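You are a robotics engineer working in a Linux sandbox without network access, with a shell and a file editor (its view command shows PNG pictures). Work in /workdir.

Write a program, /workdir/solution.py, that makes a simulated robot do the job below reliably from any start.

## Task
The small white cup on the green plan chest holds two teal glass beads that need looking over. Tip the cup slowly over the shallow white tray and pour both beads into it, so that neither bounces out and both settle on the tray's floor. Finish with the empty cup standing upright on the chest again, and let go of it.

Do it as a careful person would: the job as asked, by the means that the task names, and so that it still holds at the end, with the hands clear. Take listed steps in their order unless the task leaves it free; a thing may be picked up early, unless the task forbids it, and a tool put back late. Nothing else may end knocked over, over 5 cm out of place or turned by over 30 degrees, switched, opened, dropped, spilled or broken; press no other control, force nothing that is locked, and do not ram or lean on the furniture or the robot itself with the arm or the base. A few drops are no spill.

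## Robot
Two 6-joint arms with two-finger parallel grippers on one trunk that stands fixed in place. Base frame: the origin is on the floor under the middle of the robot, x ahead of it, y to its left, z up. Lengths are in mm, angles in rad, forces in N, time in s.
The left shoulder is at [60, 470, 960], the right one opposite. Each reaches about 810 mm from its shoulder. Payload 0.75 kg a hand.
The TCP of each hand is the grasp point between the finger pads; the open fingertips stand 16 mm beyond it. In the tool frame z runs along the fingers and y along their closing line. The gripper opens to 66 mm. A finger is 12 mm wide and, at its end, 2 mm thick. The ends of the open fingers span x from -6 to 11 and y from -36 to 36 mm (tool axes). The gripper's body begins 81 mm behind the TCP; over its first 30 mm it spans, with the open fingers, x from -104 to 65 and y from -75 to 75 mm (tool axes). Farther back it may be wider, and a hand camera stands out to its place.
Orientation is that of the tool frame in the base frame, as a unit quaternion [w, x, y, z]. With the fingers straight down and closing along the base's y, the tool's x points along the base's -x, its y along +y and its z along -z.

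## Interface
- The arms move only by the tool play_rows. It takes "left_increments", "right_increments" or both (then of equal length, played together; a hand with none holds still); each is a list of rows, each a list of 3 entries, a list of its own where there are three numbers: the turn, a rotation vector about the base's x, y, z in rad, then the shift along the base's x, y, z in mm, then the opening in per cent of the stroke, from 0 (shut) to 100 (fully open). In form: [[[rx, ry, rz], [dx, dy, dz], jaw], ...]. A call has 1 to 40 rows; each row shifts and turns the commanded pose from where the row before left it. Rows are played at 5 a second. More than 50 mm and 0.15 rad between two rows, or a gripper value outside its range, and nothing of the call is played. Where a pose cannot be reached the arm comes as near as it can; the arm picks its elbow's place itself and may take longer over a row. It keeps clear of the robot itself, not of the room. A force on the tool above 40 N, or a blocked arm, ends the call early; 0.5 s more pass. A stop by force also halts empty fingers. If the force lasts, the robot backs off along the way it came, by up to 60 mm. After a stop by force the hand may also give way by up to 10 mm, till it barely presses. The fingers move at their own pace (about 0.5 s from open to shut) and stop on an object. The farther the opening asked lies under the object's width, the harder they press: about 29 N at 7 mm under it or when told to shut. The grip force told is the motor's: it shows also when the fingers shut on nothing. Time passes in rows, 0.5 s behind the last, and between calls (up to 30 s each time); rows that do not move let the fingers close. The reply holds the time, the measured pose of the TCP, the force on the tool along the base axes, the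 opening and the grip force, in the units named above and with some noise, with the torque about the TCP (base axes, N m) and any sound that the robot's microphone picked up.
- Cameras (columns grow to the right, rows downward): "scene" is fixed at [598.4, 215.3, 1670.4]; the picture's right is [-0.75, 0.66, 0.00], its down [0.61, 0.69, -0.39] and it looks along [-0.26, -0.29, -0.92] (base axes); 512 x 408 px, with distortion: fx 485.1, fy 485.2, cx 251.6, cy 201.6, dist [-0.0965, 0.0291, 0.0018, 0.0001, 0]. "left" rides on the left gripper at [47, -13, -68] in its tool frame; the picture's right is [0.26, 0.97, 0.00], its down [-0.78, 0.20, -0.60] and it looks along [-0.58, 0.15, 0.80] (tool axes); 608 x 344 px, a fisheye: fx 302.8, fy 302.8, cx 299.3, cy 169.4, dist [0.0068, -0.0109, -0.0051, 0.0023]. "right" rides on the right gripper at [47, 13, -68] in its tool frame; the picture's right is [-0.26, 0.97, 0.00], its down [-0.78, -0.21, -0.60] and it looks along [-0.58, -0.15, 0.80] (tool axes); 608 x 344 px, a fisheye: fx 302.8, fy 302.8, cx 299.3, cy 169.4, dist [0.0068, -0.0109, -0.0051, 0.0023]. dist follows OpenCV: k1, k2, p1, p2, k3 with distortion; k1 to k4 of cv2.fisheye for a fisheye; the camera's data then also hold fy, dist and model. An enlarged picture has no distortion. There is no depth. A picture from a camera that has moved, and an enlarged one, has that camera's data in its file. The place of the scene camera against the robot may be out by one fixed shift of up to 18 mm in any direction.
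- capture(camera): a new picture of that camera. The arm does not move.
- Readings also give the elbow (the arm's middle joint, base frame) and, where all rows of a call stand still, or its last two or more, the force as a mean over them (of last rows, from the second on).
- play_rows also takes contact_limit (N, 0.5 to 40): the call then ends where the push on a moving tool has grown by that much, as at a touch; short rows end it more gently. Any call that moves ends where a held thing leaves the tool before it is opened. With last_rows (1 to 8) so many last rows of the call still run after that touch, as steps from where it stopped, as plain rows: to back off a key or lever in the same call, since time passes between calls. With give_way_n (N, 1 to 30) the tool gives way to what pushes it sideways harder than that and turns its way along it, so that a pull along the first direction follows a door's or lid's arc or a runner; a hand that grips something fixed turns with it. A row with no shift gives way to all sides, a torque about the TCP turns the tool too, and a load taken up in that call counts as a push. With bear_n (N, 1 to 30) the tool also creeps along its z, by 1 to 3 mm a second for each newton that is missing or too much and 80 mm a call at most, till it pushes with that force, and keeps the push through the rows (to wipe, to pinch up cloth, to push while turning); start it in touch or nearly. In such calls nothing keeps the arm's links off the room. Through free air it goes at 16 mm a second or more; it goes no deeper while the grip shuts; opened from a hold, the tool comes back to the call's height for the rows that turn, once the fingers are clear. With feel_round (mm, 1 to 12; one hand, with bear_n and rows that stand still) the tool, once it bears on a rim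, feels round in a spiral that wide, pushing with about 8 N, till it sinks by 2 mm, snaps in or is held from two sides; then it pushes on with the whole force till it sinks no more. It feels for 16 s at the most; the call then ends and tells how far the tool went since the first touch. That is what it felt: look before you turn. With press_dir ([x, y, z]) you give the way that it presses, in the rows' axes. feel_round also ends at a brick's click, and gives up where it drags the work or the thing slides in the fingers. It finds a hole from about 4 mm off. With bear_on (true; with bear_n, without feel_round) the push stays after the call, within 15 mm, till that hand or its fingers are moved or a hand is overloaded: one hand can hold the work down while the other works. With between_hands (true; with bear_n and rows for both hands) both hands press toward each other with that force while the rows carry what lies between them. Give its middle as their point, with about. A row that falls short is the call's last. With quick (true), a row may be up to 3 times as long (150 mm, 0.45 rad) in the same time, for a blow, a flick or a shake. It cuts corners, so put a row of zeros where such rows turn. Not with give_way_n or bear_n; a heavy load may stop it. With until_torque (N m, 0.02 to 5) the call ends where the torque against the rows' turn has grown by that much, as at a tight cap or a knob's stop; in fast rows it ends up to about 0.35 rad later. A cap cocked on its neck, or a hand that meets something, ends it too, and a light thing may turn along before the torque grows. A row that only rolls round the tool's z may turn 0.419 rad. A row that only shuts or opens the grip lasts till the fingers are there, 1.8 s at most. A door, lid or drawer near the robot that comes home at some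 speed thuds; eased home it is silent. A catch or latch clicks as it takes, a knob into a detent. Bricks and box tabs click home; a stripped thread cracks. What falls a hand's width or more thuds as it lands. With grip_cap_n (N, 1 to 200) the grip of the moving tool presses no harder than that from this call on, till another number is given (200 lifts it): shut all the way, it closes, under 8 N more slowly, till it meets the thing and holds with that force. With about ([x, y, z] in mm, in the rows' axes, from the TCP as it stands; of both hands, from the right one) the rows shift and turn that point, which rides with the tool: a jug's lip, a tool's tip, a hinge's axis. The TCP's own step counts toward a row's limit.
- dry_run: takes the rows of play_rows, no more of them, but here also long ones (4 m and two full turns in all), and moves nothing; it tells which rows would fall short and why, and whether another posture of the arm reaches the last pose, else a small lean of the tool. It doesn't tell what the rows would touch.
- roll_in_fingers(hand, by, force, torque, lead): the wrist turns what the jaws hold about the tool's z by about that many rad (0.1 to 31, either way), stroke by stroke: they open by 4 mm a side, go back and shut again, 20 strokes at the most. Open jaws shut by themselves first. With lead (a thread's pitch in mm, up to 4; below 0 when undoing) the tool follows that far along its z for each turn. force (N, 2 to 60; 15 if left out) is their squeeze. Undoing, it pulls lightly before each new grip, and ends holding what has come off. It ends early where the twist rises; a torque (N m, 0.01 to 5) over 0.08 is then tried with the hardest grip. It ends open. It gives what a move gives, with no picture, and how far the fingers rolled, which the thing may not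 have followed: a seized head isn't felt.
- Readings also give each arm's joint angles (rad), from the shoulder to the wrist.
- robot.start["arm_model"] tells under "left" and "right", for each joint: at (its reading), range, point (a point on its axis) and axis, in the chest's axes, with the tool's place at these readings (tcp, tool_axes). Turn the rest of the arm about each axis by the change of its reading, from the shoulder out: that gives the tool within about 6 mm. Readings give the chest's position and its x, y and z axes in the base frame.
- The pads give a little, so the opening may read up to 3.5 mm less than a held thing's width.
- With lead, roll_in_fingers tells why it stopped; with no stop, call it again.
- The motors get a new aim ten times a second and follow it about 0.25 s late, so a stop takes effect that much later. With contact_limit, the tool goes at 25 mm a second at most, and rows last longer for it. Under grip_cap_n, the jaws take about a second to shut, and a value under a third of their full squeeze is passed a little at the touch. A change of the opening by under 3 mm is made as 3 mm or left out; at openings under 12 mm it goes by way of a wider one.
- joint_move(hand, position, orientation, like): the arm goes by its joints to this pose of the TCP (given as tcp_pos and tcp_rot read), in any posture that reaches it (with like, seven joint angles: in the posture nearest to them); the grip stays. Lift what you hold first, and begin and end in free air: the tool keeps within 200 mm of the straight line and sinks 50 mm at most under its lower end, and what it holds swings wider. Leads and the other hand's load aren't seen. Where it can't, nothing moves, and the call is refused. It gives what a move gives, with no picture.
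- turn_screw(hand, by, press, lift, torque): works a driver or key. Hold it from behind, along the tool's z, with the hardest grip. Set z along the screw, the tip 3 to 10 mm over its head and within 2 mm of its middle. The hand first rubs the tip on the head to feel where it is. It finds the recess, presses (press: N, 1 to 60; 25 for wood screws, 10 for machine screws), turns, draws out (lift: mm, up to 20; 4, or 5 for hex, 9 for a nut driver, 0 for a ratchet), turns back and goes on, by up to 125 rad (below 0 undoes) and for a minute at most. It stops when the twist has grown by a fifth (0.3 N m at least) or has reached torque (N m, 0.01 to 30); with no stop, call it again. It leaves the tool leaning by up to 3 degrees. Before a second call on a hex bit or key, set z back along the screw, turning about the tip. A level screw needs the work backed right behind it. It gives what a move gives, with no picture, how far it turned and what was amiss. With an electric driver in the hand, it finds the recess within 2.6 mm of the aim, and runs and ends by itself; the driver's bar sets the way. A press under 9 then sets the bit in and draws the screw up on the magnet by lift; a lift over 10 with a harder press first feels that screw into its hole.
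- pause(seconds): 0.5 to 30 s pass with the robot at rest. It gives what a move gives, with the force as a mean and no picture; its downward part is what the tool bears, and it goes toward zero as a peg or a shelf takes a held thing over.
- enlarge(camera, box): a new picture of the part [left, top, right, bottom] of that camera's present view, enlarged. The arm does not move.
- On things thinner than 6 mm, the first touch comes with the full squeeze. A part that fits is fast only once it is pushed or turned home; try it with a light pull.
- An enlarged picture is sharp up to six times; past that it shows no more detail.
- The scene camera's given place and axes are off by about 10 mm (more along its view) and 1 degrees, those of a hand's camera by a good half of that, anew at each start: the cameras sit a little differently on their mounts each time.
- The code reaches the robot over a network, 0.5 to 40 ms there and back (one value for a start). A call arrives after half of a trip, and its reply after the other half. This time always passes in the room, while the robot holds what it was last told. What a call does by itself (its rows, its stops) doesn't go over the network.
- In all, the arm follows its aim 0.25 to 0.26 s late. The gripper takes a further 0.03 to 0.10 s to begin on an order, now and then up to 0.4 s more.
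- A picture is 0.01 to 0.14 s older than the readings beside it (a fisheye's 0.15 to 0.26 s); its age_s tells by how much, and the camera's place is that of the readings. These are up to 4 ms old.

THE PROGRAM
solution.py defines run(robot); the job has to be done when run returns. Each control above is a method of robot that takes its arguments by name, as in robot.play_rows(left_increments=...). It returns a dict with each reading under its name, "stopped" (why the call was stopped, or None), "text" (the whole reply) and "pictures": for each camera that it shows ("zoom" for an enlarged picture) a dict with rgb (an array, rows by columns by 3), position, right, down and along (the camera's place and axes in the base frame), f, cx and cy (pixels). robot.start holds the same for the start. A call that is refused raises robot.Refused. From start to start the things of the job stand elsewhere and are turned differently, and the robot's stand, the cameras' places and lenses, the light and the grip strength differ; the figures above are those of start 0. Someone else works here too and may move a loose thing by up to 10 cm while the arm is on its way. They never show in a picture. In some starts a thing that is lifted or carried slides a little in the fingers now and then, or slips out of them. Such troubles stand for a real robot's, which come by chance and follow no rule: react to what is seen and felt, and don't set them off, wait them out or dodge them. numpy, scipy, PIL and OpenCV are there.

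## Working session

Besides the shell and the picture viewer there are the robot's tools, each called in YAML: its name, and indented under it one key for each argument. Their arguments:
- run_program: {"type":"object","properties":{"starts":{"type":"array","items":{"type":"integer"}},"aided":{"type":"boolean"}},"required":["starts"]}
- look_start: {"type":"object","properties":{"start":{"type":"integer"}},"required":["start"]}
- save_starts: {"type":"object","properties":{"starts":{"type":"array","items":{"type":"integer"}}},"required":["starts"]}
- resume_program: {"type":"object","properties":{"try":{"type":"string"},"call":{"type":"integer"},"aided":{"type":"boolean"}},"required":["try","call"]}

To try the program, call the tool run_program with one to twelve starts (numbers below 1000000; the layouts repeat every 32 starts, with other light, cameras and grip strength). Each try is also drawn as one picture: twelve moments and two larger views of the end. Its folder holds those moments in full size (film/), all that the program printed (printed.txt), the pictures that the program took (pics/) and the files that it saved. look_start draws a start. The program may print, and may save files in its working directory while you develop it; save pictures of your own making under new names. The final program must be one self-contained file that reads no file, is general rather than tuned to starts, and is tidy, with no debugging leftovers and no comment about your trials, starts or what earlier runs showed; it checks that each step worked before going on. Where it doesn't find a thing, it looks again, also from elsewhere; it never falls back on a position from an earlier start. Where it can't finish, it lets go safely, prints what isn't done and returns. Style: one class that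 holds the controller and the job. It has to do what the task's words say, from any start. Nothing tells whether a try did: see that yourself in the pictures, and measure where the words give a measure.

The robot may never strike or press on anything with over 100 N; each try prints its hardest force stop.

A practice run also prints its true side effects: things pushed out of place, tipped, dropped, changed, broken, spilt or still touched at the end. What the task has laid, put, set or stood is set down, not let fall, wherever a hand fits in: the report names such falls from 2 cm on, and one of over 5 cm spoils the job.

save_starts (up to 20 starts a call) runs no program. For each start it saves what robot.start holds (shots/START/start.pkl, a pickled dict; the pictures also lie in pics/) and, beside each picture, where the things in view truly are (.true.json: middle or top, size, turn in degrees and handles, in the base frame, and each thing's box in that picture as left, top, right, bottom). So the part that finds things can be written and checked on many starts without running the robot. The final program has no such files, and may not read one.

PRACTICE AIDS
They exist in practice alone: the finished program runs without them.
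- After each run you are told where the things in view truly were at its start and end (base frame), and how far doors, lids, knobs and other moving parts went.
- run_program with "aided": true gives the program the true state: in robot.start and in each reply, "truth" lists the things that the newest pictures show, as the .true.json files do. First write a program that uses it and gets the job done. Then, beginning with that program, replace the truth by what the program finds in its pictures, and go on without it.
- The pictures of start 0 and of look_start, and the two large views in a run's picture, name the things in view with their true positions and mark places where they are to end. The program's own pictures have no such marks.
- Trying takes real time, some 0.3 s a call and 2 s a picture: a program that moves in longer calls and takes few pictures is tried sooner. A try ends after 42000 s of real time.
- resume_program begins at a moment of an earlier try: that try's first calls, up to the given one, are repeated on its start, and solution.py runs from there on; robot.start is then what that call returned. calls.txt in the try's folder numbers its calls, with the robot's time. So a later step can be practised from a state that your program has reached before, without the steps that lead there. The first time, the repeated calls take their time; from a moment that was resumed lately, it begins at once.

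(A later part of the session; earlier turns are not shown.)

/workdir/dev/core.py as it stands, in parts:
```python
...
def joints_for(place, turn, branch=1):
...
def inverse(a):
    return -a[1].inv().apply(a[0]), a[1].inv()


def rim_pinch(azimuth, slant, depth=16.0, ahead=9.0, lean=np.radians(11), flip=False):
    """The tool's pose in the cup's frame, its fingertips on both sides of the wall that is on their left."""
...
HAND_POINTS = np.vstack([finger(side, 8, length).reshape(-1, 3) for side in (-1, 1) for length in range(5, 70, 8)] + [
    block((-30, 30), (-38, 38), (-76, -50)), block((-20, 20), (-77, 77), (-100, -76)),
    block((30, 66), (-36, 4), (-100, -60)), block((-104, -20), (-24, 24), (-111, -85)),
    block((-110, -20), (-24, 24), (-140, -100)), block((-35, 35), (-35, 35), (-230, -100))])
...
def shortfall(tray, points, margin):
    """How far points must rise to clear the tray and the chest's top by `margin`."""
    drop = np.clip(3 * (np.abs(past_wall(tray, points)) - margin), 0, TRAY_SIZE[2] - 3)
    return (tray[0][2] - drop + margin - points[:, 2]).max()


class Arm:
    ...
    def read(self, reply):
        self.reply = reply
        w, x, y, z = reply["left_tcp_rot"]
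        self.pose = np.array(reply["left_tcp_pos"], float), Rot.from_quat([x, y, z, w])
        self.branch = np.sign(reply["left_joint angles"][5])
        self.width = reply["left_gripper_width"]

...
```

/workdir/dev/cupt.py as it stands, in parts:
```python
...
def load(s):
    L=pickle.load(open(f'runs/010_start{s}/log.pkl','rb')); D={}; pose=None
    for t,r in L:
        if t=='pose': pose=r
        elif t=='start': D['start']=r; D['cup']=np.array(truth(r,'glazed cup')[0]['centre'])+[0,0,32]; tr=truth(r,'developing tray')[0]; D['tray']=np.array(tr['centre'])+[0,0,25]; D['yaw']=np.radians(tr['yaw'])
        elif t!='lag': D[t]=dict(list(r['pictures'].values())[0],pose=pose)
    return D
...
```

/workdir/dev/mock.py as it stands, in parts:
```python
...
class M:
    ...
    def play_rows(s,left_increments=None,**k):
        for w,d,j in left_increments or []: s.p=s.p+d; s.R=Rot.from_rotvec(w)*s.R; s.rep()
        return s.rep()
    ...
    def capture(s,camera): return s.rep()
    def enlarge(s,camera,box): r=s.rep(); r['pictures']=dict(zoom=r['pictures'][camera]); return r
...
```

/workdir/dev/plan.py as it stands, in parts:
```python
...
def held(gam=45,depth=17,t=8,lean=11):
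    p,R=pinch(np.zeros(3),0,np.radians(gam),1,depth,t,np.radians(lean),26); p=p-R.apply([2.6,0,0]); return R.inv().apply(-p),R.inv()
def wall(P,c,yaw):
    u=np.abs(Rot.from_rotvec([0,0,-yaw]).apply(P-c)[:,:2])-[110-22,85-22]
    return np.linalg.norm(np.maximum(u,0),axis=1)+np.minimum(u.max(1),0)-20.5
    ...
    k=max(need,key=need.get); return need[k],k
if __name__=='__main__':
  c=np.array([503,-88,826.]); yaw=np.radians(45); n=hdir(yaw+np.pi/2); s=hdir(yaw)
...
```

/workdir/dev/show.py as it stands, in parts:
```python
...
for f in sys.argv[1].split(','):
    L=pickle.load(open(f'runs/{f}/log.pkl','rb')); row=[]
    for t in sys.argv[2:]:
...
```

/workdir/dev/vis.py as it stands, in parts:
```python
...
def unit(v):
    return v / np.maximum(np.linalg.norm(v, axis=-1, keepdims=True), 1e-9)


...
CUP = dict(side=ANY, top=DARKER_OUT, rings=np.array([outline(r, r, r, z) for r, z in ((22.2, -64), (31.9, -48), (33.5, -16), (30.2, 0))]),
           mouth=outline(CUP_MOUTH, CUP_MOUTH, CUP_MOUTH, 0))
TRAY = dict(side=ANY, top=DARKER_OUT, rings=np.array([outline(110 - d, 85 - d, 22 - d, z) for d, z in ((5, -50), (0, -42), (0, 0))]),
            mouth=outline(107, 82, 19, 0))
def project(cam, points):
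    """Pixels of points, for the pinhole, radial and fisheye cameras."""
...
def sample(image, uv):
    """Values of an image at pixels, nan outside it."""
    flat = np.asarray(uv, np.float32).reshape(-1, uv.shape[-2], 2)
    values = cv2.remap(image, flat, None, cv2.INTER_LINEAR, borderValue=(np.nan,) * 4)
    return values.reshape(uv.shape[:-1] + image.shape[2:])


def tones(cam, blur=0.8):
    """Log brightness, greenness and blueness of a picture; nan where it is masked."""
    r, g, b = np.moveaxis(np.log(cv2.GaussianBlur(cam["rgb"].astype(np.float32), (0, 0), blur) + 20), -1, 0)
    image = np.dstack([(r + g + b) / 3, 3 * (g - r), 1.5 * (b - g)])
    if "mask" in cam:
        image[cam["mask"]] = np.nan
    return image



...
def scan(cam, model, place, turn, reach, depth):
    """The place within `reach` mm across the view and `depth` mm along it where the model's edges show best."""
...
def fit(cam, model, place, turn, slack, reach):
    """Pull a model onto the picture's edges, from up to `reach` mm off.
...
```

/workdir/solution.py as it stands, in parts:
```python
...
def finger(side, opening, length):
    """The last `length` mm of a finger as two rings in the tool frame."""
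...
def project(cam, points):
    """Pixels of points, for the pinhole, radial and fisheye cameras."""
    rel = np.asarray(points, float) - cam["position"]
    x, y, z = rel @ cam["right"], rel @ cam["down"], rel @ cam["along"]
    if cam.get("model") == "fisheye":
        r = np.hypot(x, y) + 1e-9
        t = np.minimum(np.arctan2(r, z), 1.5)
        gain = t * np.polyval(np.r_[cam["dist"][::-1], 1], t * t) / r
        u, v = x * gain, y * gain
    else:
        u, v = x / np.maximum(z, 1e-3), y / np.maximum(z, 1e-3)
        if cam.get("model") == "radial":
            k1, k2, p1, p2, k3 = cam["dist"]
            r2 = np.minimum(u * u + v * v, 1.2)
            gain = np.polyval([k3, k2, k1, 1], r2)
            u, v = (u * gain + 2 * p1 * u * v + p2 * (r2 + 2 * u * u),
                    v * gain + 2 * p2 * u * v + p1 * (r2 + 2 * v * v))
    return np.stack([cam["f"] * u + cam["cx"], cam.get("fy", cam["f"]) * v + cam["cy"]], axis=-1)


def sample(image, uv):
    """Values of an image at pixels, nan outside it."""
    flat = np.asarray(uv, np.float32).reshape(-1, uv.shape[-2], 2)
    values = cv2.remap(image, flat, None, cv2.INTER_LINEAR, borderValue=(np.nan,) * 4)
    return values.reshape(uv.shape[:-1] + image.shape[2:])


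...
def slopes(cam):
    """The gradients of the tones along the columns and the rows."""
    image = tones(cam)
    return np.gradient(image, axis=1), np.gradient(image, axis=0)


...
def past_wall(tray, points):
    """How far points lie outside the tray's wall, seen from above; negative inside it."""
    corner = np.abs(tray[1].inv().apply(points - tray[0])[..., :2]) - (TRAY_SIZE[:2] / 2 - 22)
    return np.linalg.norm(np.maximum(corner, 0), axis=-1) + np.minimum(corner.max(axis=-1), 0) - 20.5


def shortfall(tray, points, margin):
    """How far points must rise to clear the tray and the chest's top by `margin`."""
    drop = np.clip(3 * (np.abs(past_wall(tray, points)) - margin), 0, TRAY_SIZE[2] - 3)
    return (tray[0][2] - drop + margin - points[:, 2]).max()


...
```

View /workdir/dev/m.png

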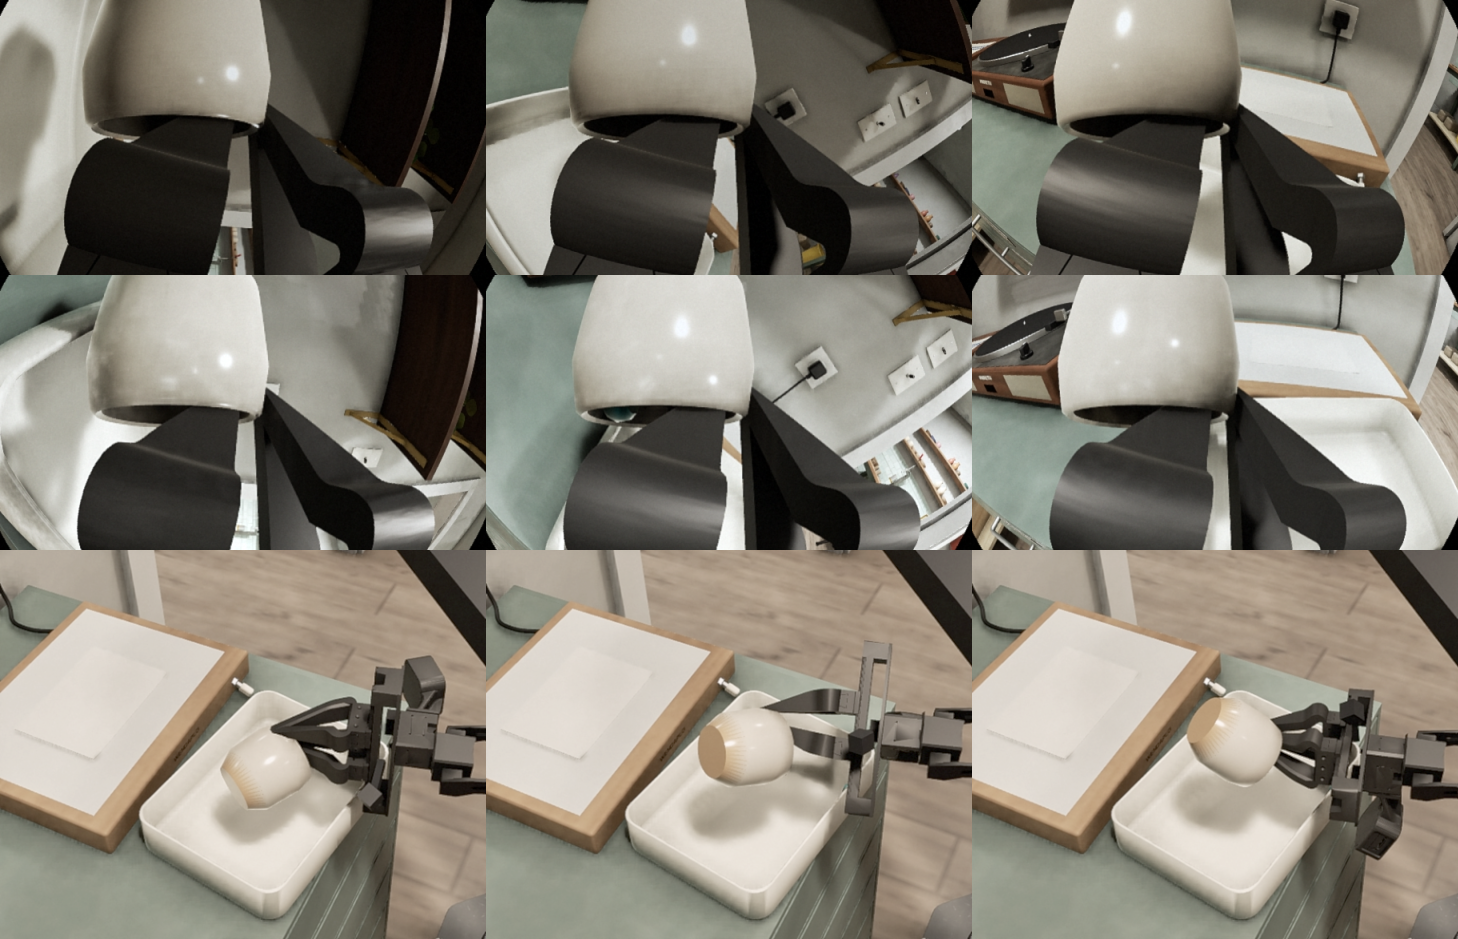

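```bash
cd /workdir; cat > dev/plan2.py <<'E'
import numpy as np
exec(open('dev/vis.py').read()+open('dev/core.py').read())
np.set_printoptions(precision=0,suppress=True,linewidth=160)
def pin(g):
    g=np.radians(g); d=(36-10*np.cos(g))*np.tan(np.radians(77)-g); return inverse(rim_pinch(0,g,d,18-10*np.cos(g)))
tray=np.array([470,-50,826.]),Rot.from_rotvec([0,0,np.pi/4]); n,s=tray[1].apply(Y),tray[1].apply(X)
for g in (46,56):
  H=pin(g); C=H[0]+H[1].apply(CUP['rings'].reshape(-1,3)); M=H[0]+H[1].apply(CUP['mouth']); P=np.vstack([HAND_POINTS,C])
  for az in (-45,-35):
   for dip in (0,8,15):
    for inset in (50,60,70):
      out=[]
      for tilt in (103,112,122,132):
        rolls=np.arange(60,200,1.); R=Rot.from_euler('ZYZ',np.radians(np.c_[rolls*0+az,rolls*0+90+dip,rolls])); t=np.degrees(np.arccos((R*H[1]).apply(Z)[:,2]))
        if t.max()<tilt: out.append('  --  '); continue
        k=np.argmax(t>=tilt); R=R[k]; xy=tray[0]+n*(85-inset); p=xy+shortfall(tray,xy+R.apply(P),12)*Z; L=p+R.apply(M); lip=L[L[:,2].argmin()]
        out.append('r%3d h%3.0f in%3.0f'%(rolls[k],lip[2]-779,85-(lip-tray[0])@n)); q=np.degrees(joints_for(p,R))
      print(g,az,dip,inset,' | '.join(out),q[3:5])
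E
python dev/plan2.py
```

```text
46 -45 0 50 r124 h 61 in 48 | r136 h 66 in 50 | r152 h 86 in 54 | r172 h102 in 59 [-167.   53.]
46 -45 0 60 r124 h 71 in 58 | r136 h 69 in 60 | r152 h 86 in 64 | r172 h102 in 69 [-167.   52.]
46 -45 0 70 r124 h 88 in 68 | r136 h 95 in 70 | r152 h115 in 74 | r172 h129 in 79 [-166.   47.]
46 -45 8 50 r132 h 57 in 44 | r146 h 65 in 49 | r165 h 82 in 54 |   --   [-165.   43.]
46 -45 8 60 r132 h 57 in 54 | r146 h 65 in 59 | r165 h 82 in 64 |   --   [-165.   42.]
46 -45 8 70 r132 h 62 in 64 | r146 h 65 in 69 | r165 h 82 in 74 |   --   [-165.   40.]
46 -45 15 50 r140 h 52 in 44 | r157 h 61 in 50 | r195 h 81 in 58 |   --   [-162.   35.]
46 -45 15 60 r140 h 53 in 54 | r157 h 61 in 60 | r195 h 81 in 68 |   --   [-162.   33.]
46 -45 15 70 r140 h 53 in 64 | r157 h 61 in 70 | r195 h 81 in 78 |   --   [-162.   32.]
46 -35 0 50 r124 h 61 in 45 | r136 h 68 in 46 | r152 h 86 in 49 | r172 h102 in 54 [-149.   55.]
46 -35 0 60 r124 h 89 in 55 | r136 h 98 in 56 | r152 h103 in 59 | r172 h116 in 64 [-148.   52.]
46 -35 0 70 r124 h 91 in 65 | r136 h109 in 66 | r152 h128 in 69 | r172 h138 in 74 [-147.   49.]
46 -35 8 50 r132 h 57 in 40 | r146 h 65 in 45 | r165 h 82 in 49 |   --   [-145.   46.]
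46 -35 8 60 r132 h 57 in 50 | r146 h 65 in 55 | r165 h 82 in 59 |   --   [-144.   45.]
46 -35 8 70 r132 h 80 in 60 | r146 h 85 in 65 | r165 h 93 in 69 |   --   [-143.   42.]
46 -35 15 50 r140 h 50 in 40 | r157 h 61 in 45 | r195 h 81 in 54 |   --   [-140.   38.]
46 -35 15 60 r140 h 53 in 50 | r157 h 61 in 55 | r195 h 81 in 64 |   --   [-139.   37.]
46 -35 15 70 r140 h 53 in 60 | r157 h 61 in 65 | r195 h 81 in 74 |   --   [-138.   36.]
56 -45 0 50 r119 h 60 in 51 | r130 h 65 in 53 | r143 h 78 in 56 | r157 h 95 in 59 [-167.   53.]
56 -45 0 60 r119 h 73 in 61 | r130 h 72 in 63 | r143 h 78 in 66 | r157 h 95 in 69 [-167.   52.]
56 -45 0 70 r119 h 89 in 71 | r130 h 88 in 73 | r143 h107 in 76 | r157 h123 in 79 [-166.   47.]
56 -45 8 50 r125 h 55 in 47 | r137 h 60 in 51 | r151 h 73 in 56 | r168 h 87 in 62 [-165.   43.]
56 -45 8 60 r125 h 55 in 57 | r137 h 60 in 61 | r151 h 73 in 66 | r168 h 87 in 72 [-165.   42.]
56 -45 8 70 r125 h 62 in 67 | r137 h 63 in 71 | r151 h 73 in 76 | r168 h 87 in 82 [-165.   40.]
56 -45 15 50 r131 h 50 in 45 | r143 h 55 in 49 | r160 h 66 in 56 |   --   [-163.   35.]
56 -45 15 60 r131 h 51 in 55 | r143 h 55 in 59 | r160 h 66 in 66 |   --   [-162.   33.]
56 -45 15 70 r131 h 51 in 65 | r143 h 55 in 69 | r160 h 66 in 76 |   --   [-162.   32.]
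56 -35 0 50 r119 h 60 in 48 | r130 h 66 in 49 | r143 h 78 in 51 | r157 h 95 in 52 [-149.   55.]
56 -35 0 60 r119 h 84 in 58 | r130 h 96 in 59 | r143 h103 in 61 | r157 h111 in 62 [-148.   52.]
56 -35 0 70 r119 h 89 in 68 | r130 h102 in 69 | r143 h121 in 71 | r157 h137 in 72 [-147.   48.]
56 -35 8 50 r125 h 55 in 44 | r137 h 60 in 46 | r151 h 73 in 51 | r168 h 87 in 56 [-145.   46.]
56 -35 8 60 r125 h 55 in 54 | r137 h 60 in 56 | r151 h 73 in 61 | r168 h 87 in 66 [-144.   45.]
56 -35 8 70 r125 h 79 in 64 | r137 h 82 in 66 | r151 h 91 in 71 | r168 h 97 in 76 [-143.   42.]
56 -35 15 50 r131 h 51 in 41 | r143 h 51 in 44 | r160 h 66 in 50 |   --   [-140.   38.]
56 -35 15 60 r131 h 51 in 51 | r143 h 55 in 54 | r160 h 66 in 60 |   --   [-139.   37.]
56 -35 15 70 r131 h 51 in 61 | r143 h 55 in 64 | r160 h 66 in 70 |   --   [-138.   36.]
```

```bash
cd /workdir; cat >> dev/vis.py <<'E'


def sightings(cam, body, heights, count):
    """The likeliest upright poses of an open white vessel whose rim is at one of these heights, best first."""
    step, reach = 2.5, int(np.linalg.norm(body["mouth"], axis=1).max() / 2.5) + 3
    grid = np.stack(np.meshgrid(np.arange(150, 1000, step), np.arange(-600, 700, step)), axis=-1)
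    yaws = np.radians(np.arange(0, 180, 5) if body is TRAY else [0.0])
    rim = np.vstack([np.linspace(a, b, int(np.linalg.norm(b - a) / 2) + 1, endpoint=False)
                     for a, b in zip(body["mouth"], np.roll(body["mouth"], -1, axis=0))])
    image, found = tones(cam), []
    for height in heights:
        plan = sample(image, project(cam, np.dstack([grid, np.full(grid.shape[:2], height)])))
        gy, gx = np.nan_to_num(np.gradient(plan, axis=(0, 1)))
        strength = (gx * gx + gy * gy).sum(-1) + 0.04 ** 2
        if body is TRAY:
            fields = (gx * gx - gy * gy).sum(-1) / strength, 2 * (gx * gy).sum(-1) / strength
        else:
            fields = gx[..., 0] / np.sqrt(strength), gy[..., 0] / np.sqrt(strength)
        light = np.exp(np.nan_to_num(plan[..., 0], nan=4) - np.nanpercentile(image[..., 0], 95)).clip(0, 1).astype(np.float32)
        for yaw in yaws:
            turn = Rot.from_rotvec(yaw * Z)
            points = turn.apply(rim)
            way = np.gradient(points, axis=0)
            normal = np.arctan2(-way[:, 0], way[:, 1]) * (2 if body is TRAY else 1)
            cells = tuple(np.round(points[:, 1::-1] / step).astype(int).T + reach)
            score = 0
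            for field, weights in zip(fields, (np.cos(normal), np.sin(normal))):
                kernel = np.zeros((2 * reach + 1,) * 2, np.float32)
                np.add.at(kernel, cells, weights / len(points))
                score = score + cv2.filter2D(field.astype(np.float32), -1, cv2.GaussianBlur(kernel, (3, 3), 0), borderType=cv2.BORDER_CONSTANT)
            if body is TRAY:
                score = score * cv2.blur(light, (50, 50))
            for _ in range(count):
                row, column = np.unravel_index(score.argmax(), score.shape)
                found.append((score[row, column], np.r_[grid[row, column], height], turn))
                score[max(row - 12, 0):row + 13, max(column - 12, 0):column + 13] = 0
    best = []
    for _, place, turn in sorted(found, key=lambda item: -item[0]):
        ray = unit(place - cam["position"])
        if len(best) < count and all(np.linalg.norm(np.cross(ray, other - place)) > 30 for other, _ in best):
            best.append((place, turn))
    return best
E
cat > dev/srch.py <<'E'
import sys,json,time; sys.path.insert(0,'dev')
from cupt import *
for name in sys.argv[1:]:
  out=[[],[]]
  for s in range(32):
    d=pickle.load(open(f'shots/{s}/start.pkl','rb')); c=d['pictures'][name]; T={}
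    for k in('scene','left','right'):
        for t in json.load(open(f'shots/{s}/pics/000_{k}.true.json'))['things']: T[t['name']]=t
    for j,(nm,b,h,hs) in enumerate((('glazed cup',CUP,32,(740,800,860,920)),('developing tray',TRAY,25,(750,780,810,840,870,900)))):
        P=np.array(T[nm]['centre'])+h*Z; t0=time.time(); S=sightings(c,b,hs,4); e=[np.linalg.norm(np.cross(unit(p-c['position']),P-p)) for p,_ in S]
        k=[i for i,v in enumerate(e) if v<45]
        out[j].append(f'{s}:'+('-' if not k else str(k[0])+(f'/{(np.degrees(S[k[0]][1].as_rotvec()[2])-T[nm]["yaw"]+90)%180-90:.0f}' if j else '')))
  print(name,'%.1fs'%(time.time()-t0)); print(' cup',*out[0]); print(' tray',*out[1])
E
python dev/srch.py scene & python dev/srch.py right left; wait
```

```text
scene 3.1s
 cup 0:0 1:0 2:0 3:0 4:0 5:0 6:0 7:0 8:0 9:0 10:0 11:0 12:0 13:0 14:0 15:0 16:0 17:0 18:0 19:0 20:0 21:0 22:0 23:0 24:0 25:0 26:0 27:0 28:0 29:0 30:0 31:0
 tray 0:0/-1 1:0/-3 2:0/0 3:0/1 4:0/-1 5:0/3 6:0/-1 7:0/2 8:0/3 9:0/2 10:0/0 11:0/0 12:0/1 13:0/0 14:0/1 15:0/2 16:0/-2 17:0/0 18:0/1 19:0/0 20:0/-1 21:0/2 22:0/-1 23:0/4 24:0/0 25:0/-4 26:0/-1 27:0/-2 28:0/2 29:0/-1 30:0/0 31:3/3
right 3.2s
 cup 0:2 1:- 2:- 3:- 4:- 5:- 6:3 7:- 8:- 9:- 10:- 11:- 12:0 13:- 14:- 15:- 16:- 17:- 18:- 19:- 20:- 21:- 22:- 23:- 24:- 25:- 26:- 27:- 28:- 29:- 30:0 31:-
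 tray 0:1/4 1:- 2:1/0 3:- 4:1/-6 5:- 6:2/4 7:3/2 8:- 9:3/-3 10:2/-5 11:1/0 12:1/1 13:3/-15 14:2/1 15:1/2 16:1/-2 17:3/0 18:- 19:3/-5 20:- 21:- 22:0/-1 23:3/4 24:2/-5 25:- 26:2/-1 27:1/-2 28:3/2 29:- 30:0/0 31:3/-2
left 3.2s
 cup 0:0 1:- 2:- 3:0 4:0 5:0 6:- 7:0 8:- 9:0 10:- 11:- 12:0 13:- 14:0 15:0 16:- 17:- 18:0 19:- 20:- 21:0 22:0 23:0 24:0 25:0 26:- 27:0 28:- 29:0 30:0 31:-
 tray 0:- 1:- 2:- 3:- 4:- 5:- 6:2/4 7:- 8:- 9:- 10:- 11:- 12:- 13:1/0 14:- 15:- 16:- 17:- 18:- 19:- 20:- 21:- 22:- 23:- 24:- 25:- 26:- 27:2/88 28:- 29:- 30:- 31:-
```

```bash
cd /workdir; cat > dev/close.py <<'E'
import sys; sys.path.insert(0,'dev')
src=open('dev/vis.py').read().replace("+ 20), -1, 0)","+ OFF[0]), -1, 0)"); OFF=[20]; exec(src)
import pickle; np.set_printoptions(precision=1,suppress=True,linewidth=160)
def shrink(c,k):
    if k>=1: return c
    o=dict(c,rgb=cv2.resize(c['rgb'].astype(np.float32),None,fx=k,fy=k,interpolation=cv2.INTER_AREA),f=c['f']*k,cx=(c['cx']+.5)*k-.5,cy=(c['cy']+.5)*k-.5); o.pop('fy',None)
    o['mask']=cv2.resize(c['mask'].astype(np.float32),None,fx=k,fy=k,interpolation=cv2.INTER_AREA)>0; return o
rng=np.random.default_rng(0)
V=[(n,d) for f in('011_start36','011_start32') for n,d in pickle.load(open(f'runs/{f}/log.pkl','rb')) if 'fit' in d and n in('B','C','shut','lift','back')]
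print([round(d['c']['f']/np.linalg.norm(d['fit'][0]-d['c']['position']),1) for n,d in V])
for off,ppm in ((20,9),(20,2.5),(10,2.5),(10,1.7),(5,1.7))[int(sys.argv[1])::2]:
    OFF[0]=off; Q=[];good=[];bad=[]
    for n,d in V:
        p,R=d['fit']; c=shrink(d['c'],ppm*np.linalg.norm(p-d['c']['position'])/d['c']['f'])
        p0,R0,q,v=fit(c,[CUP],p,R,[30,30,30,.2,.2,.2],2); Q.append(q)
        for k in range(4):
            R1=Rot.from_rotvec(rng.normal(size=3)*.08)*R; p1=scan(c,[CUP],p+rng.uniform(-8,8,3),R1,14,12); p1,R1,q1,v=fit(c,[CUP],p1,R1,[30,30,30,.2,.2,.2],5)
            e=np.linalg.norm(p1-p0)+.5*np.degrees(np.linalg.norm(R1.apply(Z)-R0.apply(Z))); (good if e<3 else bad).append((q1,e))
    print(off,ppm,np.round(Q,2).tolist(),'good',len(good),'min q %.2f'%min(g[0] for g in good),'mean e %.1f'%np.mean([g[1] for g in good]),'bad',[(round(float(a),2),round(b)) for a,b in bad])
E
python dev/close.py 0 & python dev/close.py 1 | tail -n +2; wait
```

```text
20 2.5 [0.88, 0.55, 0.62, 0.66, 0.72, 0.86, 0.74, 0.78, 0.79, 0.8] good 32 min q 0.43 mean e 0.6 bad [(0.53, 8), (0.56, 4), (0.48, 5), (0.43, 9), (0.46, 5), (0.57, 4), (0.58, 4), (0.62, 21)]
10 1.7 [0.91, 0.62, 0.65, 0.65, 0.77, 0.92, 0.74, 0.76, 0.76, 0.76] good 32 min q 0.54 mean e 0.3 bad [(0.63, 6), (0.49, 5), (0.59, 4), (0.64, 4), (0.5, 5), (0.36, 19), (0.6, 6), (0.44, 14)]
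[np.float64(2.8), np.float64(3.6), np.float64(3.8), np.float64(3.9), np.float64(3.9), np.float64(2.8), np.float64(3.6), np.float64(3.7), np.float64(3.7), np.float64(3.7)]
20 9 [0.86, 0.59, 0.59, 0.67, 0.78, 0.84, 0.76, 0.77, 0.79, 0.8] good 34 min q 0.50 mean e 0.5 bad [(0.49, 8), (0.6, 3), (0.51, 5), (0.57, 6), (0.53, 3), (0.53, 20)]
10 2.5 [0.86, 0.55, 0.66, 0.67, 0.75, 0.85, 0.75, 0.79, 0.8, 0.8] good 31 min q 0.53 mean e 0.6 bad [(0.57, 4), (0.58, 4), (0.55, 5), (0.49, 5), (0.48, 6), (0.39, 11), (0.65, 3), (0.57, 4), (0.39, 14)]
5 1.7 [0.87, 0.61, 0.65, 0.75, 0.73, 0.9, 0.74, 0.77, 0.76, 0.77] good 29 min q 0.54 mean e 0.7 bad [(0.52, 13), (0.51, 14), (0.49, 12), (0.41, 12), (0.59, 5), (0.39, 12), (0.66, 14), (0.55, 10), (0.48, 6), (0.51, 13), (0.56, 5)]
```

```bash
cd /workdir; cat > dev/main.py <<'E'
"""Pour the beads from the cup into the tray and stand the cup back on the chest.

The cup is wider than the gripper opens, so the left hand pinches its wall at the rim and pours by rolling its
wrist. The arm's readings are some way off its true pose, so every close move is measured by a camera: the left
one finds the cup against the fingers, the right one finds the held cup against the tray.

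A pose is a pair of a place (mm) and a rotation. The cup's and the tray's frames lie in the middle of their rims.
"""
import cv2
import numpy as np
from scipy.spatial.transform import Rotation as Rot

X, Y, Z = np.eye(3)
LEVEL = Rot.identity()


# ---------------------------------------------------------------- poses

def unit(v):
    return v / np.maximum(np.linalg.norm(v, axis=-1, keepdims=True), 1e-9)


def heading(azimuth):
    return np.array([np.cos(azimuth), np.sin(azimuth), 0.0])


def azimuth_of(v):
    return np.arctan2(v[1], v[0])


def aim(azimuth, dip, roll=0.0):
    """The tool pointing along an azimuth and dipping below the level; at roll 0 its camera is underneath."""
    return Rot.from_euler("ZYZ", [azimuth, np.pi / 2 + dip, roll])


def swing(a, b):
    """The shortest rotation that takes direction a to direction b."""
    return Rot.from_rotvec(unit(np.cross(a, b)) * np.arccos(np.clip(a @ b, -1, 1)))


def tilt_of(turn):
    return swing(Z, turn.apply(Z))


def placed(pose, points):
    return pose[0] + pose[1].apply(points)


def chain(a, b):
    return placed(a, b[0]), a[1] * b[1]


def inverse(pose):
    return -pose[1].inv().apply(pose[0]), pose[1].inv()


def raised(pose, height):
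    return pose[0] + height * Z, pose[1]


def between(a, b, shift, spin):
    """Poses from a (left out) to b, at most `shift` mm and `spin` rad apart."""
    turn = (b[1] * a[1].inv()).as_rotvec()
    n = int(np.ceil(max(np.linalg.norm(b[0] - a[0]) / shift, np.linalg.norm(turn) / spin, 1e-6)))
    return [(a[0] + (b[0] - a[0]) * k / n, Rot.from_rotvec(turn * k / n) * a[1]) for k in range(1, n + 1)]


def rows_through(poses, jaw):
    return [[(b[1] * a[1].inv()).as_rotvec().tolist(), (b[0] - a[0]).tolist(), jaw] for a, b in zip(poses, poses[1:])]


# ---------------------------------------------------------------- the left arm

SHOULDER = np.array([60.0, 470.0, 960.0])
UPPER_ARM, FOREARM, HAND, KINK = np.hypot(300, 60), 300.0, 199.7, np.arctan2(60, 300)
SAG = np.array([0, -0.029, -0.008, 0, 0, 0])                  # mean lead of command over reading, rad
PLAY = np.array([0.0025, 0.022, 0.008, 0.004, 0.003, 0.003])  # further lead that friction asks for, rad


def joints_for(pose):
    """The six joint angles for a pose of the TCP; an arm that is too short points at it."""
    wrist = placed(pose, -HAND * Z) - SHOULDER
    span = min(np.linalg.norm(wrist), UPPER_ARM + FOREARM - 0.01)
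    slope = np.arctan2(np.hypot(*wrist[:2]), wrist[2])
    upper = slope - np.arccos((UPPER_ARM ** 2 + span ** 2 - FOREARM ** 2) / (2 * UPPER_ARM * span)) - KINK
    fore = slope + np.arccos((FOREARM ** 2 + span ** 2 - UPPER_ARM ** 2) / (2 * FOREARM * span))
    m = (Rot.from_euler("ZY", [azimuth_of(wrist), fore]).inv() * pose[1]).as_matrix()
    return np.array([-azimuth_of(wrist), upper, fore - upper, -np.arctan2(m[1, 2], m[0, 2]),
                     np.arccos(np.clip(m[2, 2], -1, 1)), -np.arctan2(m[2, 1], -m[2, 0])])


def pose_at(q):
    upper, fore = Rot.from_euler("ZY", [-q[0], q[1] + KINK]), Rot.from_euler("ZY", [-q[0], q[1] + q[2]])
    turn = fore * Rot.from_euler("ZYZ", [-q[3], q[4], -q[5]])
    return SHOULDER + upper.apply(UPPER_ARM * Z) + fore.apply(FOREARM * Z) + turn.apply(HAND * Z), turn


def strain(pose):
    """By how many degrees a pose is too near a straight elbow, a straight wrist or the end of the forearm's turn.

    Near a straight elbow the joints' friction alone reads as a force that stops the arm.
    """
    q = np.degrees(joints_for(pose))
    return max(55 - q[2], 0) + 2 * max(24 - q[4], 0) + 2 * max(abs(q[3] + 80) - 80, 0)


# ---------------------------------------------------------------- shapes

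CUP_HEIGHT, CUP_RADIUS, CUP_MOUTH, CUP_LEAN = 64.0, 33.5, 26.1, np.radians(11)
TRAY_HALF, TRAY_HEIGHT, TRAY_CORNER, TRAY_WALL = np.array([110.0, 85.0]), 50.0, 22.0, 3.0
BEAD_RADIUS, BEADS = 8.0, 2
ANY, DARKER_OUT, BRIGHTER_OUT = 0, -1, 1


def outline(half_x, half_y, radius, z):
    """Points round a level rectangle with round corners; a circle if all three lengths are equal."""
    angle = (np.arange(48) + 0.5) * np.pi / 24
    c, s = np.cos(angle), np.sin(angle)
    return np.column_stack([np.sign(c) * (half_x - radius) + radius * c,
                            np.sign(s) * (half_y - radius) + radius * s, np.full(48, z)])


def tray_ring(inset, z):
    return outline(*(TRAY_HALF - inset), TRAY_CORNER - inset, z)


def finger_ring(side, opening, back):
    """A finger's cross-section `back` mm behind its tip, in the tool frame."""
    low, high = -1.2 - 0.34 * back, 8.6 + 0.23 * back
    inner, outer = opening / 2 + 0.3 + 0.1 * back, opening / 2 + 1.8 + 0.41 * back
    return np.array([[x, side * y, 16 - back] for x, y in ((low, inner), (high, inner), (high, outer), (low, outer))])


# A body is convex and spanned by a stack of rings; "side" and "top" tell which way its edges' contrast goes.
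CUP = dict(rings=np.array([outline(r, r, r, z) for r, z in ((22.2, -CUP_HEIGHT), (31.9, -48), (CUP_RADIUS, -16), (30.2, 0))]),
           mouth=outline(CUP_MOUTH, CUP_MOUTH, CUP_MOUTH, 0), side=ANY, top=DARKER_OUT, spacing=3.0)
TRAY = dict(rings=np.array([tray_ring(5, -TRAY_HEIGHT), tray_ring(0, -42), tray_ring(0, 0)]),
            mouth=tray_ring(TRAY_WALL, 0), side=ANY, top=DARKER_OUT, spacing=3.0)


def fingertips(opening):
    return [dict(rings=np.array([finger_ring(side, opening, back) for back in (24, 0)]),
                 side=BRIGHTER_OUT, top=BRIGHTER_OUT, spacing=1.0, cut=True) for side in (-1, 1)]


def hand_points(opening):
    """Points that fill the left hand, in the tool frame."""
    carriers = 34 + opening / 2
    blocks = (((-30, 30), (-carriers, carriers), (-76, -50)), ((-20, 20), (-77, 77), (-100, -76)),
              ((30, 66), (-36, 4), (-100, -60)), ((-104, -20), (-24, 24), (-111, -85)),
              ((-110, -20), (-24, 24), (-140, -100)), ((-35, 35), (-35, 35), (-230, -100)))
    grids = [np.meshgrid(*[np.linspace(a, b, int((b - a) / 9) + 2) for a, b in block]) for block in blocks]
    return np.vstack([np.stack(grid, axis=-1).reshape(-1, 3) for grid in grids]
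                     + [finger_ring(side, opening, back) for side in (-1, 1) for back in range(0, 70, 8)])


def past_wall(tray, points):
    """How far points lie outside the tray's wall, seen from above; negative inside it."""
    corner = np.abs(placed(inverse(tray), points)[..., :2]) - (TRAY_HALF - TRAY_CORNER)
    return np.linalg.norm(np.maximum(corner, 0), axis=-1) + np.minimum(corner.max(axis=-1), 0) - TRAY_CORNER + TRAY_WALL / 2


def shortfall(tray, points, margin):
    """How far points must rise to clear the tray and the chest's top by `margin`."""
    drop = np.clip(3 * (np.abs(past_wall(tray, points)) - margin), 0, TRAY_HEIGHT - TRAY_WALL)
    return (tray[0][2] - drop + margin - points[:, 2]).max()


def rim_pinch(azimuth, slant):
    """The tool's pose in the cup's frame, with the wall on its left between the fingertips.

    The fingers slant from the vertical by `slant`, and dip as deep as the mouth has room for the inner one.
    """
    chord, tip = 36.0, 10 * np.cos(slant)
    depth = min((chord - tip) * np.tan(np.radians(77) - slant), 17.0)
    forward, left = heading(azimuth), heading(azimuth + np.pi / 2)
    normal = np.cos(CUP_LEAN) * left + np.sin(CUP_LEAN) * Z
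    down = np.sin(CUP_LEAN) * left - np.cos(CUP_LEAN) * Z
    along = np.cos(slant) * down + np.sin(slant) * forward
    turn = Rot.from_matrix(np.column_stack([np.cross(normal, along), normal, along]))
    corner = CUP_MOUTH * left + depth * down + (depth / np.tan(np.radians(77) - slant) - tip) / 2 * forward
    return corner - turn.apply([8.6, 0, 16]), turn


# ---------------------------------------------------------------- pictures

def project(cam, points):
    """Pixels of points, for the pinhole, radial and fisheye cameras."""
    rel = np.asarray(points, float) - cam["position"]
    x, y, z = rel @ cam["right"], rel @ cam["down"], rel @ cam["along"]
    if cam.get("model") == "fisheye":
        r = np.hypot(x, y) + 1e-9
        t = np.minimum(np.arctan2(r, z), 1.5)
        gain = t * np.polyval(np.r_[cam["dist"][::-1], 1], t * t) / r
        u, v = x * gain, y * gain
    else:
        u, v = x / np.maximum(z, 1e-3), y / np.maximum(z, 1e-3)
        if cam.get("model") == "radial":
            k1, k2, p1, p2, k3 = cam["dist"]
            r2 = np.minimum(u * u + v * v, 1.2)
            gain = np.polyval([k3, k2, k1, 1], r2)
            u, v = (u * gain + 2 * p1 * u * v + p2 * (r2 + 2 * u * u),
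                    v * gain + 2 * p2 * u * v + p1 * (r2 + 2 * v * v))
    return np.stack([cam["f"] * u + cam["cx"], cam.get("fy", cam["f"]) * v + cam["cy"]], axis=-1)


def pixels_per_mm(cam, point):
    return cam["f"] / np.linalg.norm(point - cam["position"])


def sample(image, uv):
    """Values of an image at pixels, nan outside it."""
    flat = np.asarray(uv, np.float32).reshape(-1, uv.shape[-2], 2)
    values = cv2.remap(image, flat, None, cv2.INTER_LINEAR, borderValue=(np.nan,) * 4)
    return values.reshape(uv.shape[:-1] + image.shape[2:])


def cover(cam, hulls):
    """The mask of a picture's pixels that lie in the convex hull of one of these sets of points."""
    mask = np.zeros(cam["rgb"].shape[:2], np.uint8)
    for points in hulls:
        cv2.fillConvexPoly(mask, cv2.convexHull(project(cam, points).clip(-9999, 9999).astype(np.int32)), 1)
    return mask


def toned(cam, hidden=None):
    """The picture with its tones (log brightness, greenness, blueness; nan where hidden) and their slopes."""
    r, g, b = np.moveaxis(np.log(cv2.GaussianBlur(cam["rgb"].astype(np.float32), (0, 0), 0.8) + 12), -1, 0)
    tones = np.dstack([(r + g + b) / 3, 3 * (g - r), 1.5 * (b - g)])
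    if hidden is not None:
        tones[hidden > 0] = np.nan
    return dict(cam, tones=tones, slopes=np.gradient(tones, axis=(1, 0)))


def edge_strength(cam, uv, normals, polarity):
    """From 0 to 1, how well the picture shows an edge across `normals` at pixels `uv`; nan where hidden."""
    gx, gy = (sample(slope, uv) for slope in cam["slopes"])
    across = gx * normals[..., :1] + gy * normals[..., 1:]
    along = gy * normals[..., :1] - gx * normals[..., 1:]
    size = np.linalg.norm(across, axis=-1)
    size = np.maximum(size - np.linalg.norm(along, axis=-1), 0) * (polarity * across[..., 0] >= -0.25 * size)
    return size / (size + 0.04)


def contour(body, eye):
    """The edges of a body as seen from `eye` in its frame, in rows of point, tangent, inner point and polarity."""
    rings = body["rings"]
    ahead = np.roll(rings, -1, axis=1)
    middle = rings.mean(axis=(0, 1))
    centres = (rings[:-1] + rings[1:] + ahead[:-1] + ahead[1:]) / 4
    normals = np.cross(ahead[1:] - rings[:-1], rings[1:] - ahead[:-1])
    normals *= np.sign(((centres - middle) * normals).sum(-1, keepdims=True))
    sides = ((eye - centres) * normals).sum(-1) > 0
    foot = sides[0] if body.get("cut") else np.full(rings.shape[1], eye[2] < rings[0, 0, 2])
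    facing = np.vstack([foot, sides, np.full(rings.shape[1], eye[2] > rings[-1, 0, 2])])
    edges = [(rings[k, i], ahead[k, i], middle, body["top" if k == len(rings) - 1 and eye[2] > 15 else "side"])
             for k, i in np.argwhere(facing[1:] != facing[:-1])]
    edges += [(rings[k, i], rings[k + 1, i], middle, body["side"])
              for k, i in np.argwhere(sides != np.roll(sides, 1, axis=1))]
    if "mouth" in body and eye[2] > 15:
        edges += [(a, b, np.zeros(3), BRIGHTER_OUT) for a, b in zip(body["mouth"], np.roll(body["mouth"], -1, axis=0))]
    a, b, inner, polarity = map(np.array, zip(*edges))
    counts = np.maximum(np.round(np.linalg.norm(b - a, axis=1) / body["spacing"]), 1).astype(int)
    i = np.repeat(np.arange(len(a)), counts)
    share = (np.arange(len(i)) - np.repeat(np.cumsum(counts) - counts, counts) + 0.5) / counts[i]
    return np.column_stack([a[i] + share[:, None] * (b - a)[i], unit(b - a)[i], inner[i], polarity[i]])


def drawn(cam, bodies, pose):
    """The contour of bodies in a picture: their own points, pixels, outward normals and polarities."""
    rows = np.vstack([contour(body, placed(inverse(pose), cam["position"])) for body in bodies])
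    points = rows[:, :3]
    uv, further, inner = (project(cam, placed(pose, p)) for p in (points, points + 0.1 * rows[:, 3:6], rows[:, 6:9]))
    normals = unit(further - uv)[:, ::-1] * [1, -1]
    normals *= np.sign(((uv - inner) * normals).sum(-1, keepdims=True))
    return points, uv, normals, rows[:, 9]


def scan(cam, bodies, pose, reach, depth):
    """The pose within `reach` mm across the view and `depth` mm along it where the bodies' edges show best."""
    place, turn = pose
    ray = place - cam["position"]
    across = unit(np.cross(cam["down"], ray))
    basis = np.array([across, unit(np.cross(ray, across))])
    to_pixels = project(cam, place + basis) - project(cam, place)
    grid = np.arange(-reach, reach + 1e-6, max(1.5 / np.linalg.norm(to_pixels[0]), reach / 30))
    shifts = np.stack(np.meshgrid(grid, grid), axis=-1).reshape(-1, 2)
    best = (-1.0, place)
    for farther in np.linspace(-depth, depth, 15):
        moved = place + farther * unit(ray)
        _, uv, normals, polarity = drawn(cam, bodies, (moved, turn))
        keep = slice(None, None, max(1, len(uv) // 70))
        strength = edge_strength(cam, uv[keep] + (shifts @ to_pixels)[:, None], normals[keep], polarity[keep])
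        scores = np.nan_to_num(strength, nan=0.15).mean(axis=1)
        if scores.max() > best[0]:
            best = (scores.max(), moved + shifts[scores.argmax()] @ basis * (1 + farther / np.linalg.norm(ray)))
    return best[1], turn


def fit(cam, bodies, pose, reach, wobble):
    """Pull bodies onto the picture's edges, from up to `reach` mm and about `wobble` rad off.

    Returns the share of the visible contour that lies on edges, and the pose.
    """
    scale = pixels_per_mm(cam, pose[0])
    slack, moved = np.r_[np.full(3, 30.0), wobble * np.ones(3)], np.zeros(6)
    for span in np.geomspace(max(reach * scale, 2.5), max(0.6 * scale, 2.0), 7):
        points, uv, normals, polarity = drawn(cam, bodies, pose)
        offsets = np.linspace(-span, span, 2 * int(2 * span) + 1)
        strength = edge_strength(cam, uv + offsets[:, None, None] * normals, normals, polarity)
        visible = ~np.isnan(strength[len(offsets) // 2])
        strength = np.nan_to_num(strength)
        peak = (strength > np.roll(strength, 1, axis=0)) & (strength >= np.roll(strength, -1, axis=0))
        peak[[0, -1]] = False
        rated = peak * strength * np.exp(-0.5 * (offsets[:, None] / span) ** 2)
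        k, i = rated.argmax(axis=0), np.arange(len(uv))
        found = visible & (rated[k, i] > 0.12)
        if found.sum() < 8:
            return 0.0, pose
        before, top, after = (strength[(k + d) % len(offsets), i] for d in (-1, 0, 1))
        miss = offsets[k] + (offsets[1] - offsets[0]) * 0.5 * (after - before) / np.maximum(2 * top - before - after, 1e-6)
        arms = pose[1].apply(points)
        motions = list(np.eye(3)) + [np.cross(axis, arms) for axis in np.eye(3)]
        jacobian = 1e3 * np.column_stack([((project(cam, pose[0] + arms + 1e-3 * m) - uv) * normals).sum(-1) for m in motions])
        change = np.zeros(6)
        for _ in range(6):
            weighted = jacobian.T * found * top / ((0.3 * span) ** 2 + (miss - jacobian @ change) ** 2)
            change = np.linalg.solve(weighted @ jacobian + np.diag(slack ** -2.0), weighted @ miss - moved / slack ** 2)
        moved += change
        pose = pose[0] + change[:3], Rot.from_rotvec(change[3:]) * pose[1]
    on_edge = found & (top > 0.2) & (np.abs(miss - jacobian @ change) < 0.5 * span)
    return on_edge.sum() / max(visible.sum(), 0.45 * len(uv)), pose


def sightings(cam, body, heights, count=4):
    """The likeliest upright poses of the cup or the tray with its rim at one of these heights, best first."""
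    step, oblong = 2.5, body is TRAY
    reach = int(np.linalg.norm(body["mouth"], axis=1).max() / step) + 3
    grid = np.stack(np.meshgrid(np.arange(150, 1000, step), np.arange(-600, 700, step)), axis=-1)
    rim = np.vstack([np.linspace(a, b, int(np.linalg.norm(b - a) / 2) + 1, endpoint=False)
                     for a, b in zip(body["mouth"], np.roll(body["mouth"], -1, axis=0))])
    white, found = np.nanpercentile(cam["tones"][..., 0], 95), []
    for height in heights:
        plan = sample(cam["tones"], project(cam, np.dstack([grid, np.full(grid.shape[:2], height)])))
        gy, gx = np.nan_to_num(np.gradient(plan, axis=(0, 1)))
        strength = (gx * gx + gy * gy).sum(-1) + 0.04 ** 2
        if oblong:    # edges of either contrast round a bright floor
            fields = (gx * gx - gy * gy).sum(-1) / strength, 2 * (gx * gy).sum(-1) / strength
            weight = cv2.blur(np.exp(np.nan_to_num(plan[..., 0] - white, nan=-0.7)).clip(0, 1), (50, 50))
        else:         # a dark mouth in a bright rim
            fields, weight = (gx[..., 0] / np.sqrt(strength), gy[..., 0] / np.sqrt(strength)), 1.0
        for yaw in np.radians(np.arange(0, 180 if oblong else 1, 5)):
            turn = Rot.from_rotvec(yaw * Z)
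            points = turn.apply(rim)
            way = np.gradient(points, axis=0)
            normal = np.arctan2(-way[:, 0], way[:, 1]) * (2 if oblong else 1)
            cells = tuple(np.round(points[:, 1::-1] / step).astype(int).T + reach)
            score = 0
            for field, shares in zip(fields, (np.cos(normal), np.sin(normal))):
                kernel = np.zeros((2 * reach + 1,) * 2, np.float32)
                np.add.at(kernel, cells, shares / len(points))
                score += weight * cv2.filter2D(field.astype(np.float32), -1, cv2.GaussianBlur(kernel, (3, 3), 0))
            for _ in range(count):
                row, column = np.unravel_index(score.argmax(), score.shape)
                found.append((score[row, column], np.r_[grid[row, column], height], turn))
                score[max(row - 12, 0):row + 13, max(column - 12, 0):column + 13] = 0
    best = []
    for _, place, turn in sorted(found, key=lambda item: -item[0]):
        ray = unit(place - cam["position"])
        if len(best) < count and all(np.linalg.norm(np.cross(ray, other - place)) > 30 for other, _ in best):
            best.append((place, turn))
    return best


def teal_spots(cam, region, point):
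    """How many bead-sized teal spots lie in the hull of the points `region`, at about the distance of `point`."""
    inside = (cover(cam, [region]) > 0) & ~np.isnan(cam["tones"][..., 1])
    if not inside.any():
        return 0
    greenness = np.nan_to_num(cam["tones"][..., 1])
    teal = (inside & (greenness > np.median(greenness[inside]) + 0.6)).astype(np.float32)
    radius = BEAD_RADIUS * pixels_per_mm(cam, point)
    count = 0
    while True:
        _, share, _, spot = cv2.minMaxLoc(cv2.GaussianBlur(teal, (0, 0), radius / 2))
        if share < 0.25:
            return count
        cv2.circle(teal, spot, int(1.3 * radius), 0, -1)
        count += 1


# ---------------------------------------------------------------- the job

class Setback(Exception):
    """A step did not work out; the job goes back to a safe state and tries again."""


class PourJob:
    OPEN, ASTRIDE, SHUT = 100.0, 52.0, 0.0
    HOVER_ROLL = np.radians(80)

    def __init__(self, robot):
        self.robot = robot
        self.jaw = self.OPEN
        self.eye_error, self.eye_quality = np.zeros(3), 0.0   # the left camera's offset on its mount
        self.cup = self.tray = None                           # poses in terms of the left arm's readings
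        self.tray_in = {}                                     # the tray's pose as each camera saw it last
        self.home = None                                      # where the cup stood when first taken
        self.grasp = self.held = None                         # the tool's pose then; the cup's pose in the tool
        self.way_back = []                                    # safe poses from over the cup to over the tray
        self.emptied = False
        self.read(robot.start)
        self.resync()

    # ---- moving

    def read(self, reply):
        self.poses, self.widths = {}, {}
        for hand in ("left", "right"):
            self.poses[hand] = (np.array(reply[f"{hand}_tcp_pos"], float), Rot.from_quat(np.roll(reply[f"{hand}_tcp_rot"], -1)))
            self.widths[hand] = reply[f"{hand}_gripper_width"]
        self.pose = self.poses["left"]

    def resync(self):
        """Take the command to be the measured pose, as it is at the start and after a stop."""
        self.sag = SAG.copy()
        self.command = pose_at(joints_for(self.pose) + np.clip(0, SAG - PLAY, SAG + PLAY))

    def play(self, rows, hand="left"):
        for first in range(0, len(rows), 40):
            reply = self.robot.play_rows(**{f"{hand}_increments": rows[first:first + 40]})
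            self.read(reply)
            if reply["stopped"]:
                if hand == "left":
                    self.resync()
                raise Setback(reply["stopped"])

    def wait(self, rows, jaw=None):
        self.jaw = self.jaw if jaw is None else jaw
        self.play(rows_through([self.command] * (rows + 1), self.jaw))

    def move(self, *goals, shift=25.0, spin=0.1):
        """Take the left tool through poses, each joint's command leading it by its sag and play."""
        q = joints_for(self.pose)
        lead, commands = joints_for(self.command) - q, [self.command]
        for a, b in zip((self.pose,) + goals, goals):
            for pose in between(a, b, shift, spin):
                step = joints_for(pose) - q
                q = q + step
                if q[2] < 0.45 or np.abs(step).max() > 1.0:
                    raise Setback("the arm cannot go that way")
                lead = np.clip(lead + 8 * step, self.sag - PLAY, self.sag + PLAY)
                commands += between(commands[-1], pose_at(q + lead), 48, 0.14)
        self.play(rows_through(commands + commands[-1:], self.jaw))
        self.command = commands[-1]
        seen = joints_for(self.command) - joints_for(self.pose)
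        driven = np.abs(lead - self.sag) > 0.99 * PLAY
        self.sag += 0.7 * (seen - np.where(driven, lead, np.clip(seen, self.sag - PLAY, self.sag + PLAY)))

    def look_from(self, point, bearing):
        """Hold the left camera over a point and a little short of it."""
        self.jaw = self.OPEN
        self.move((point - 170 * heading(bearing - 0.05) + 150 * Z, aim(bearing - 0.15, np.radians(80))), shift=35)

    def watch(self, point):
        """Aim the right camera at a point, between its own fingers and well clear of the left hand."""
        bearing, elevation = azimuth_of(point - SHOULDER * [1, -1, 1]) - 0.2, np.radians(48)
        ray = np.cos(elevation) * heading(bearing) - np.sin(elevation) * Z
        goal = point - 310 * ray, aim(bearing + 0.3, elevation + np.radians(27), 0.25)
        start = self.poses["right"]
        self.play(rows_through([start] + between(start, goal, 30, 0.1) + [goal], self.OPEN), "right")
        self.tray_in.pop("right", None)

    # ---- seeing

    def prepare(self, camera, cam):
        """Tone a picture; in a hand's picture also hide the fingers, and correct the left camera's place."""
        if camera == "scene":
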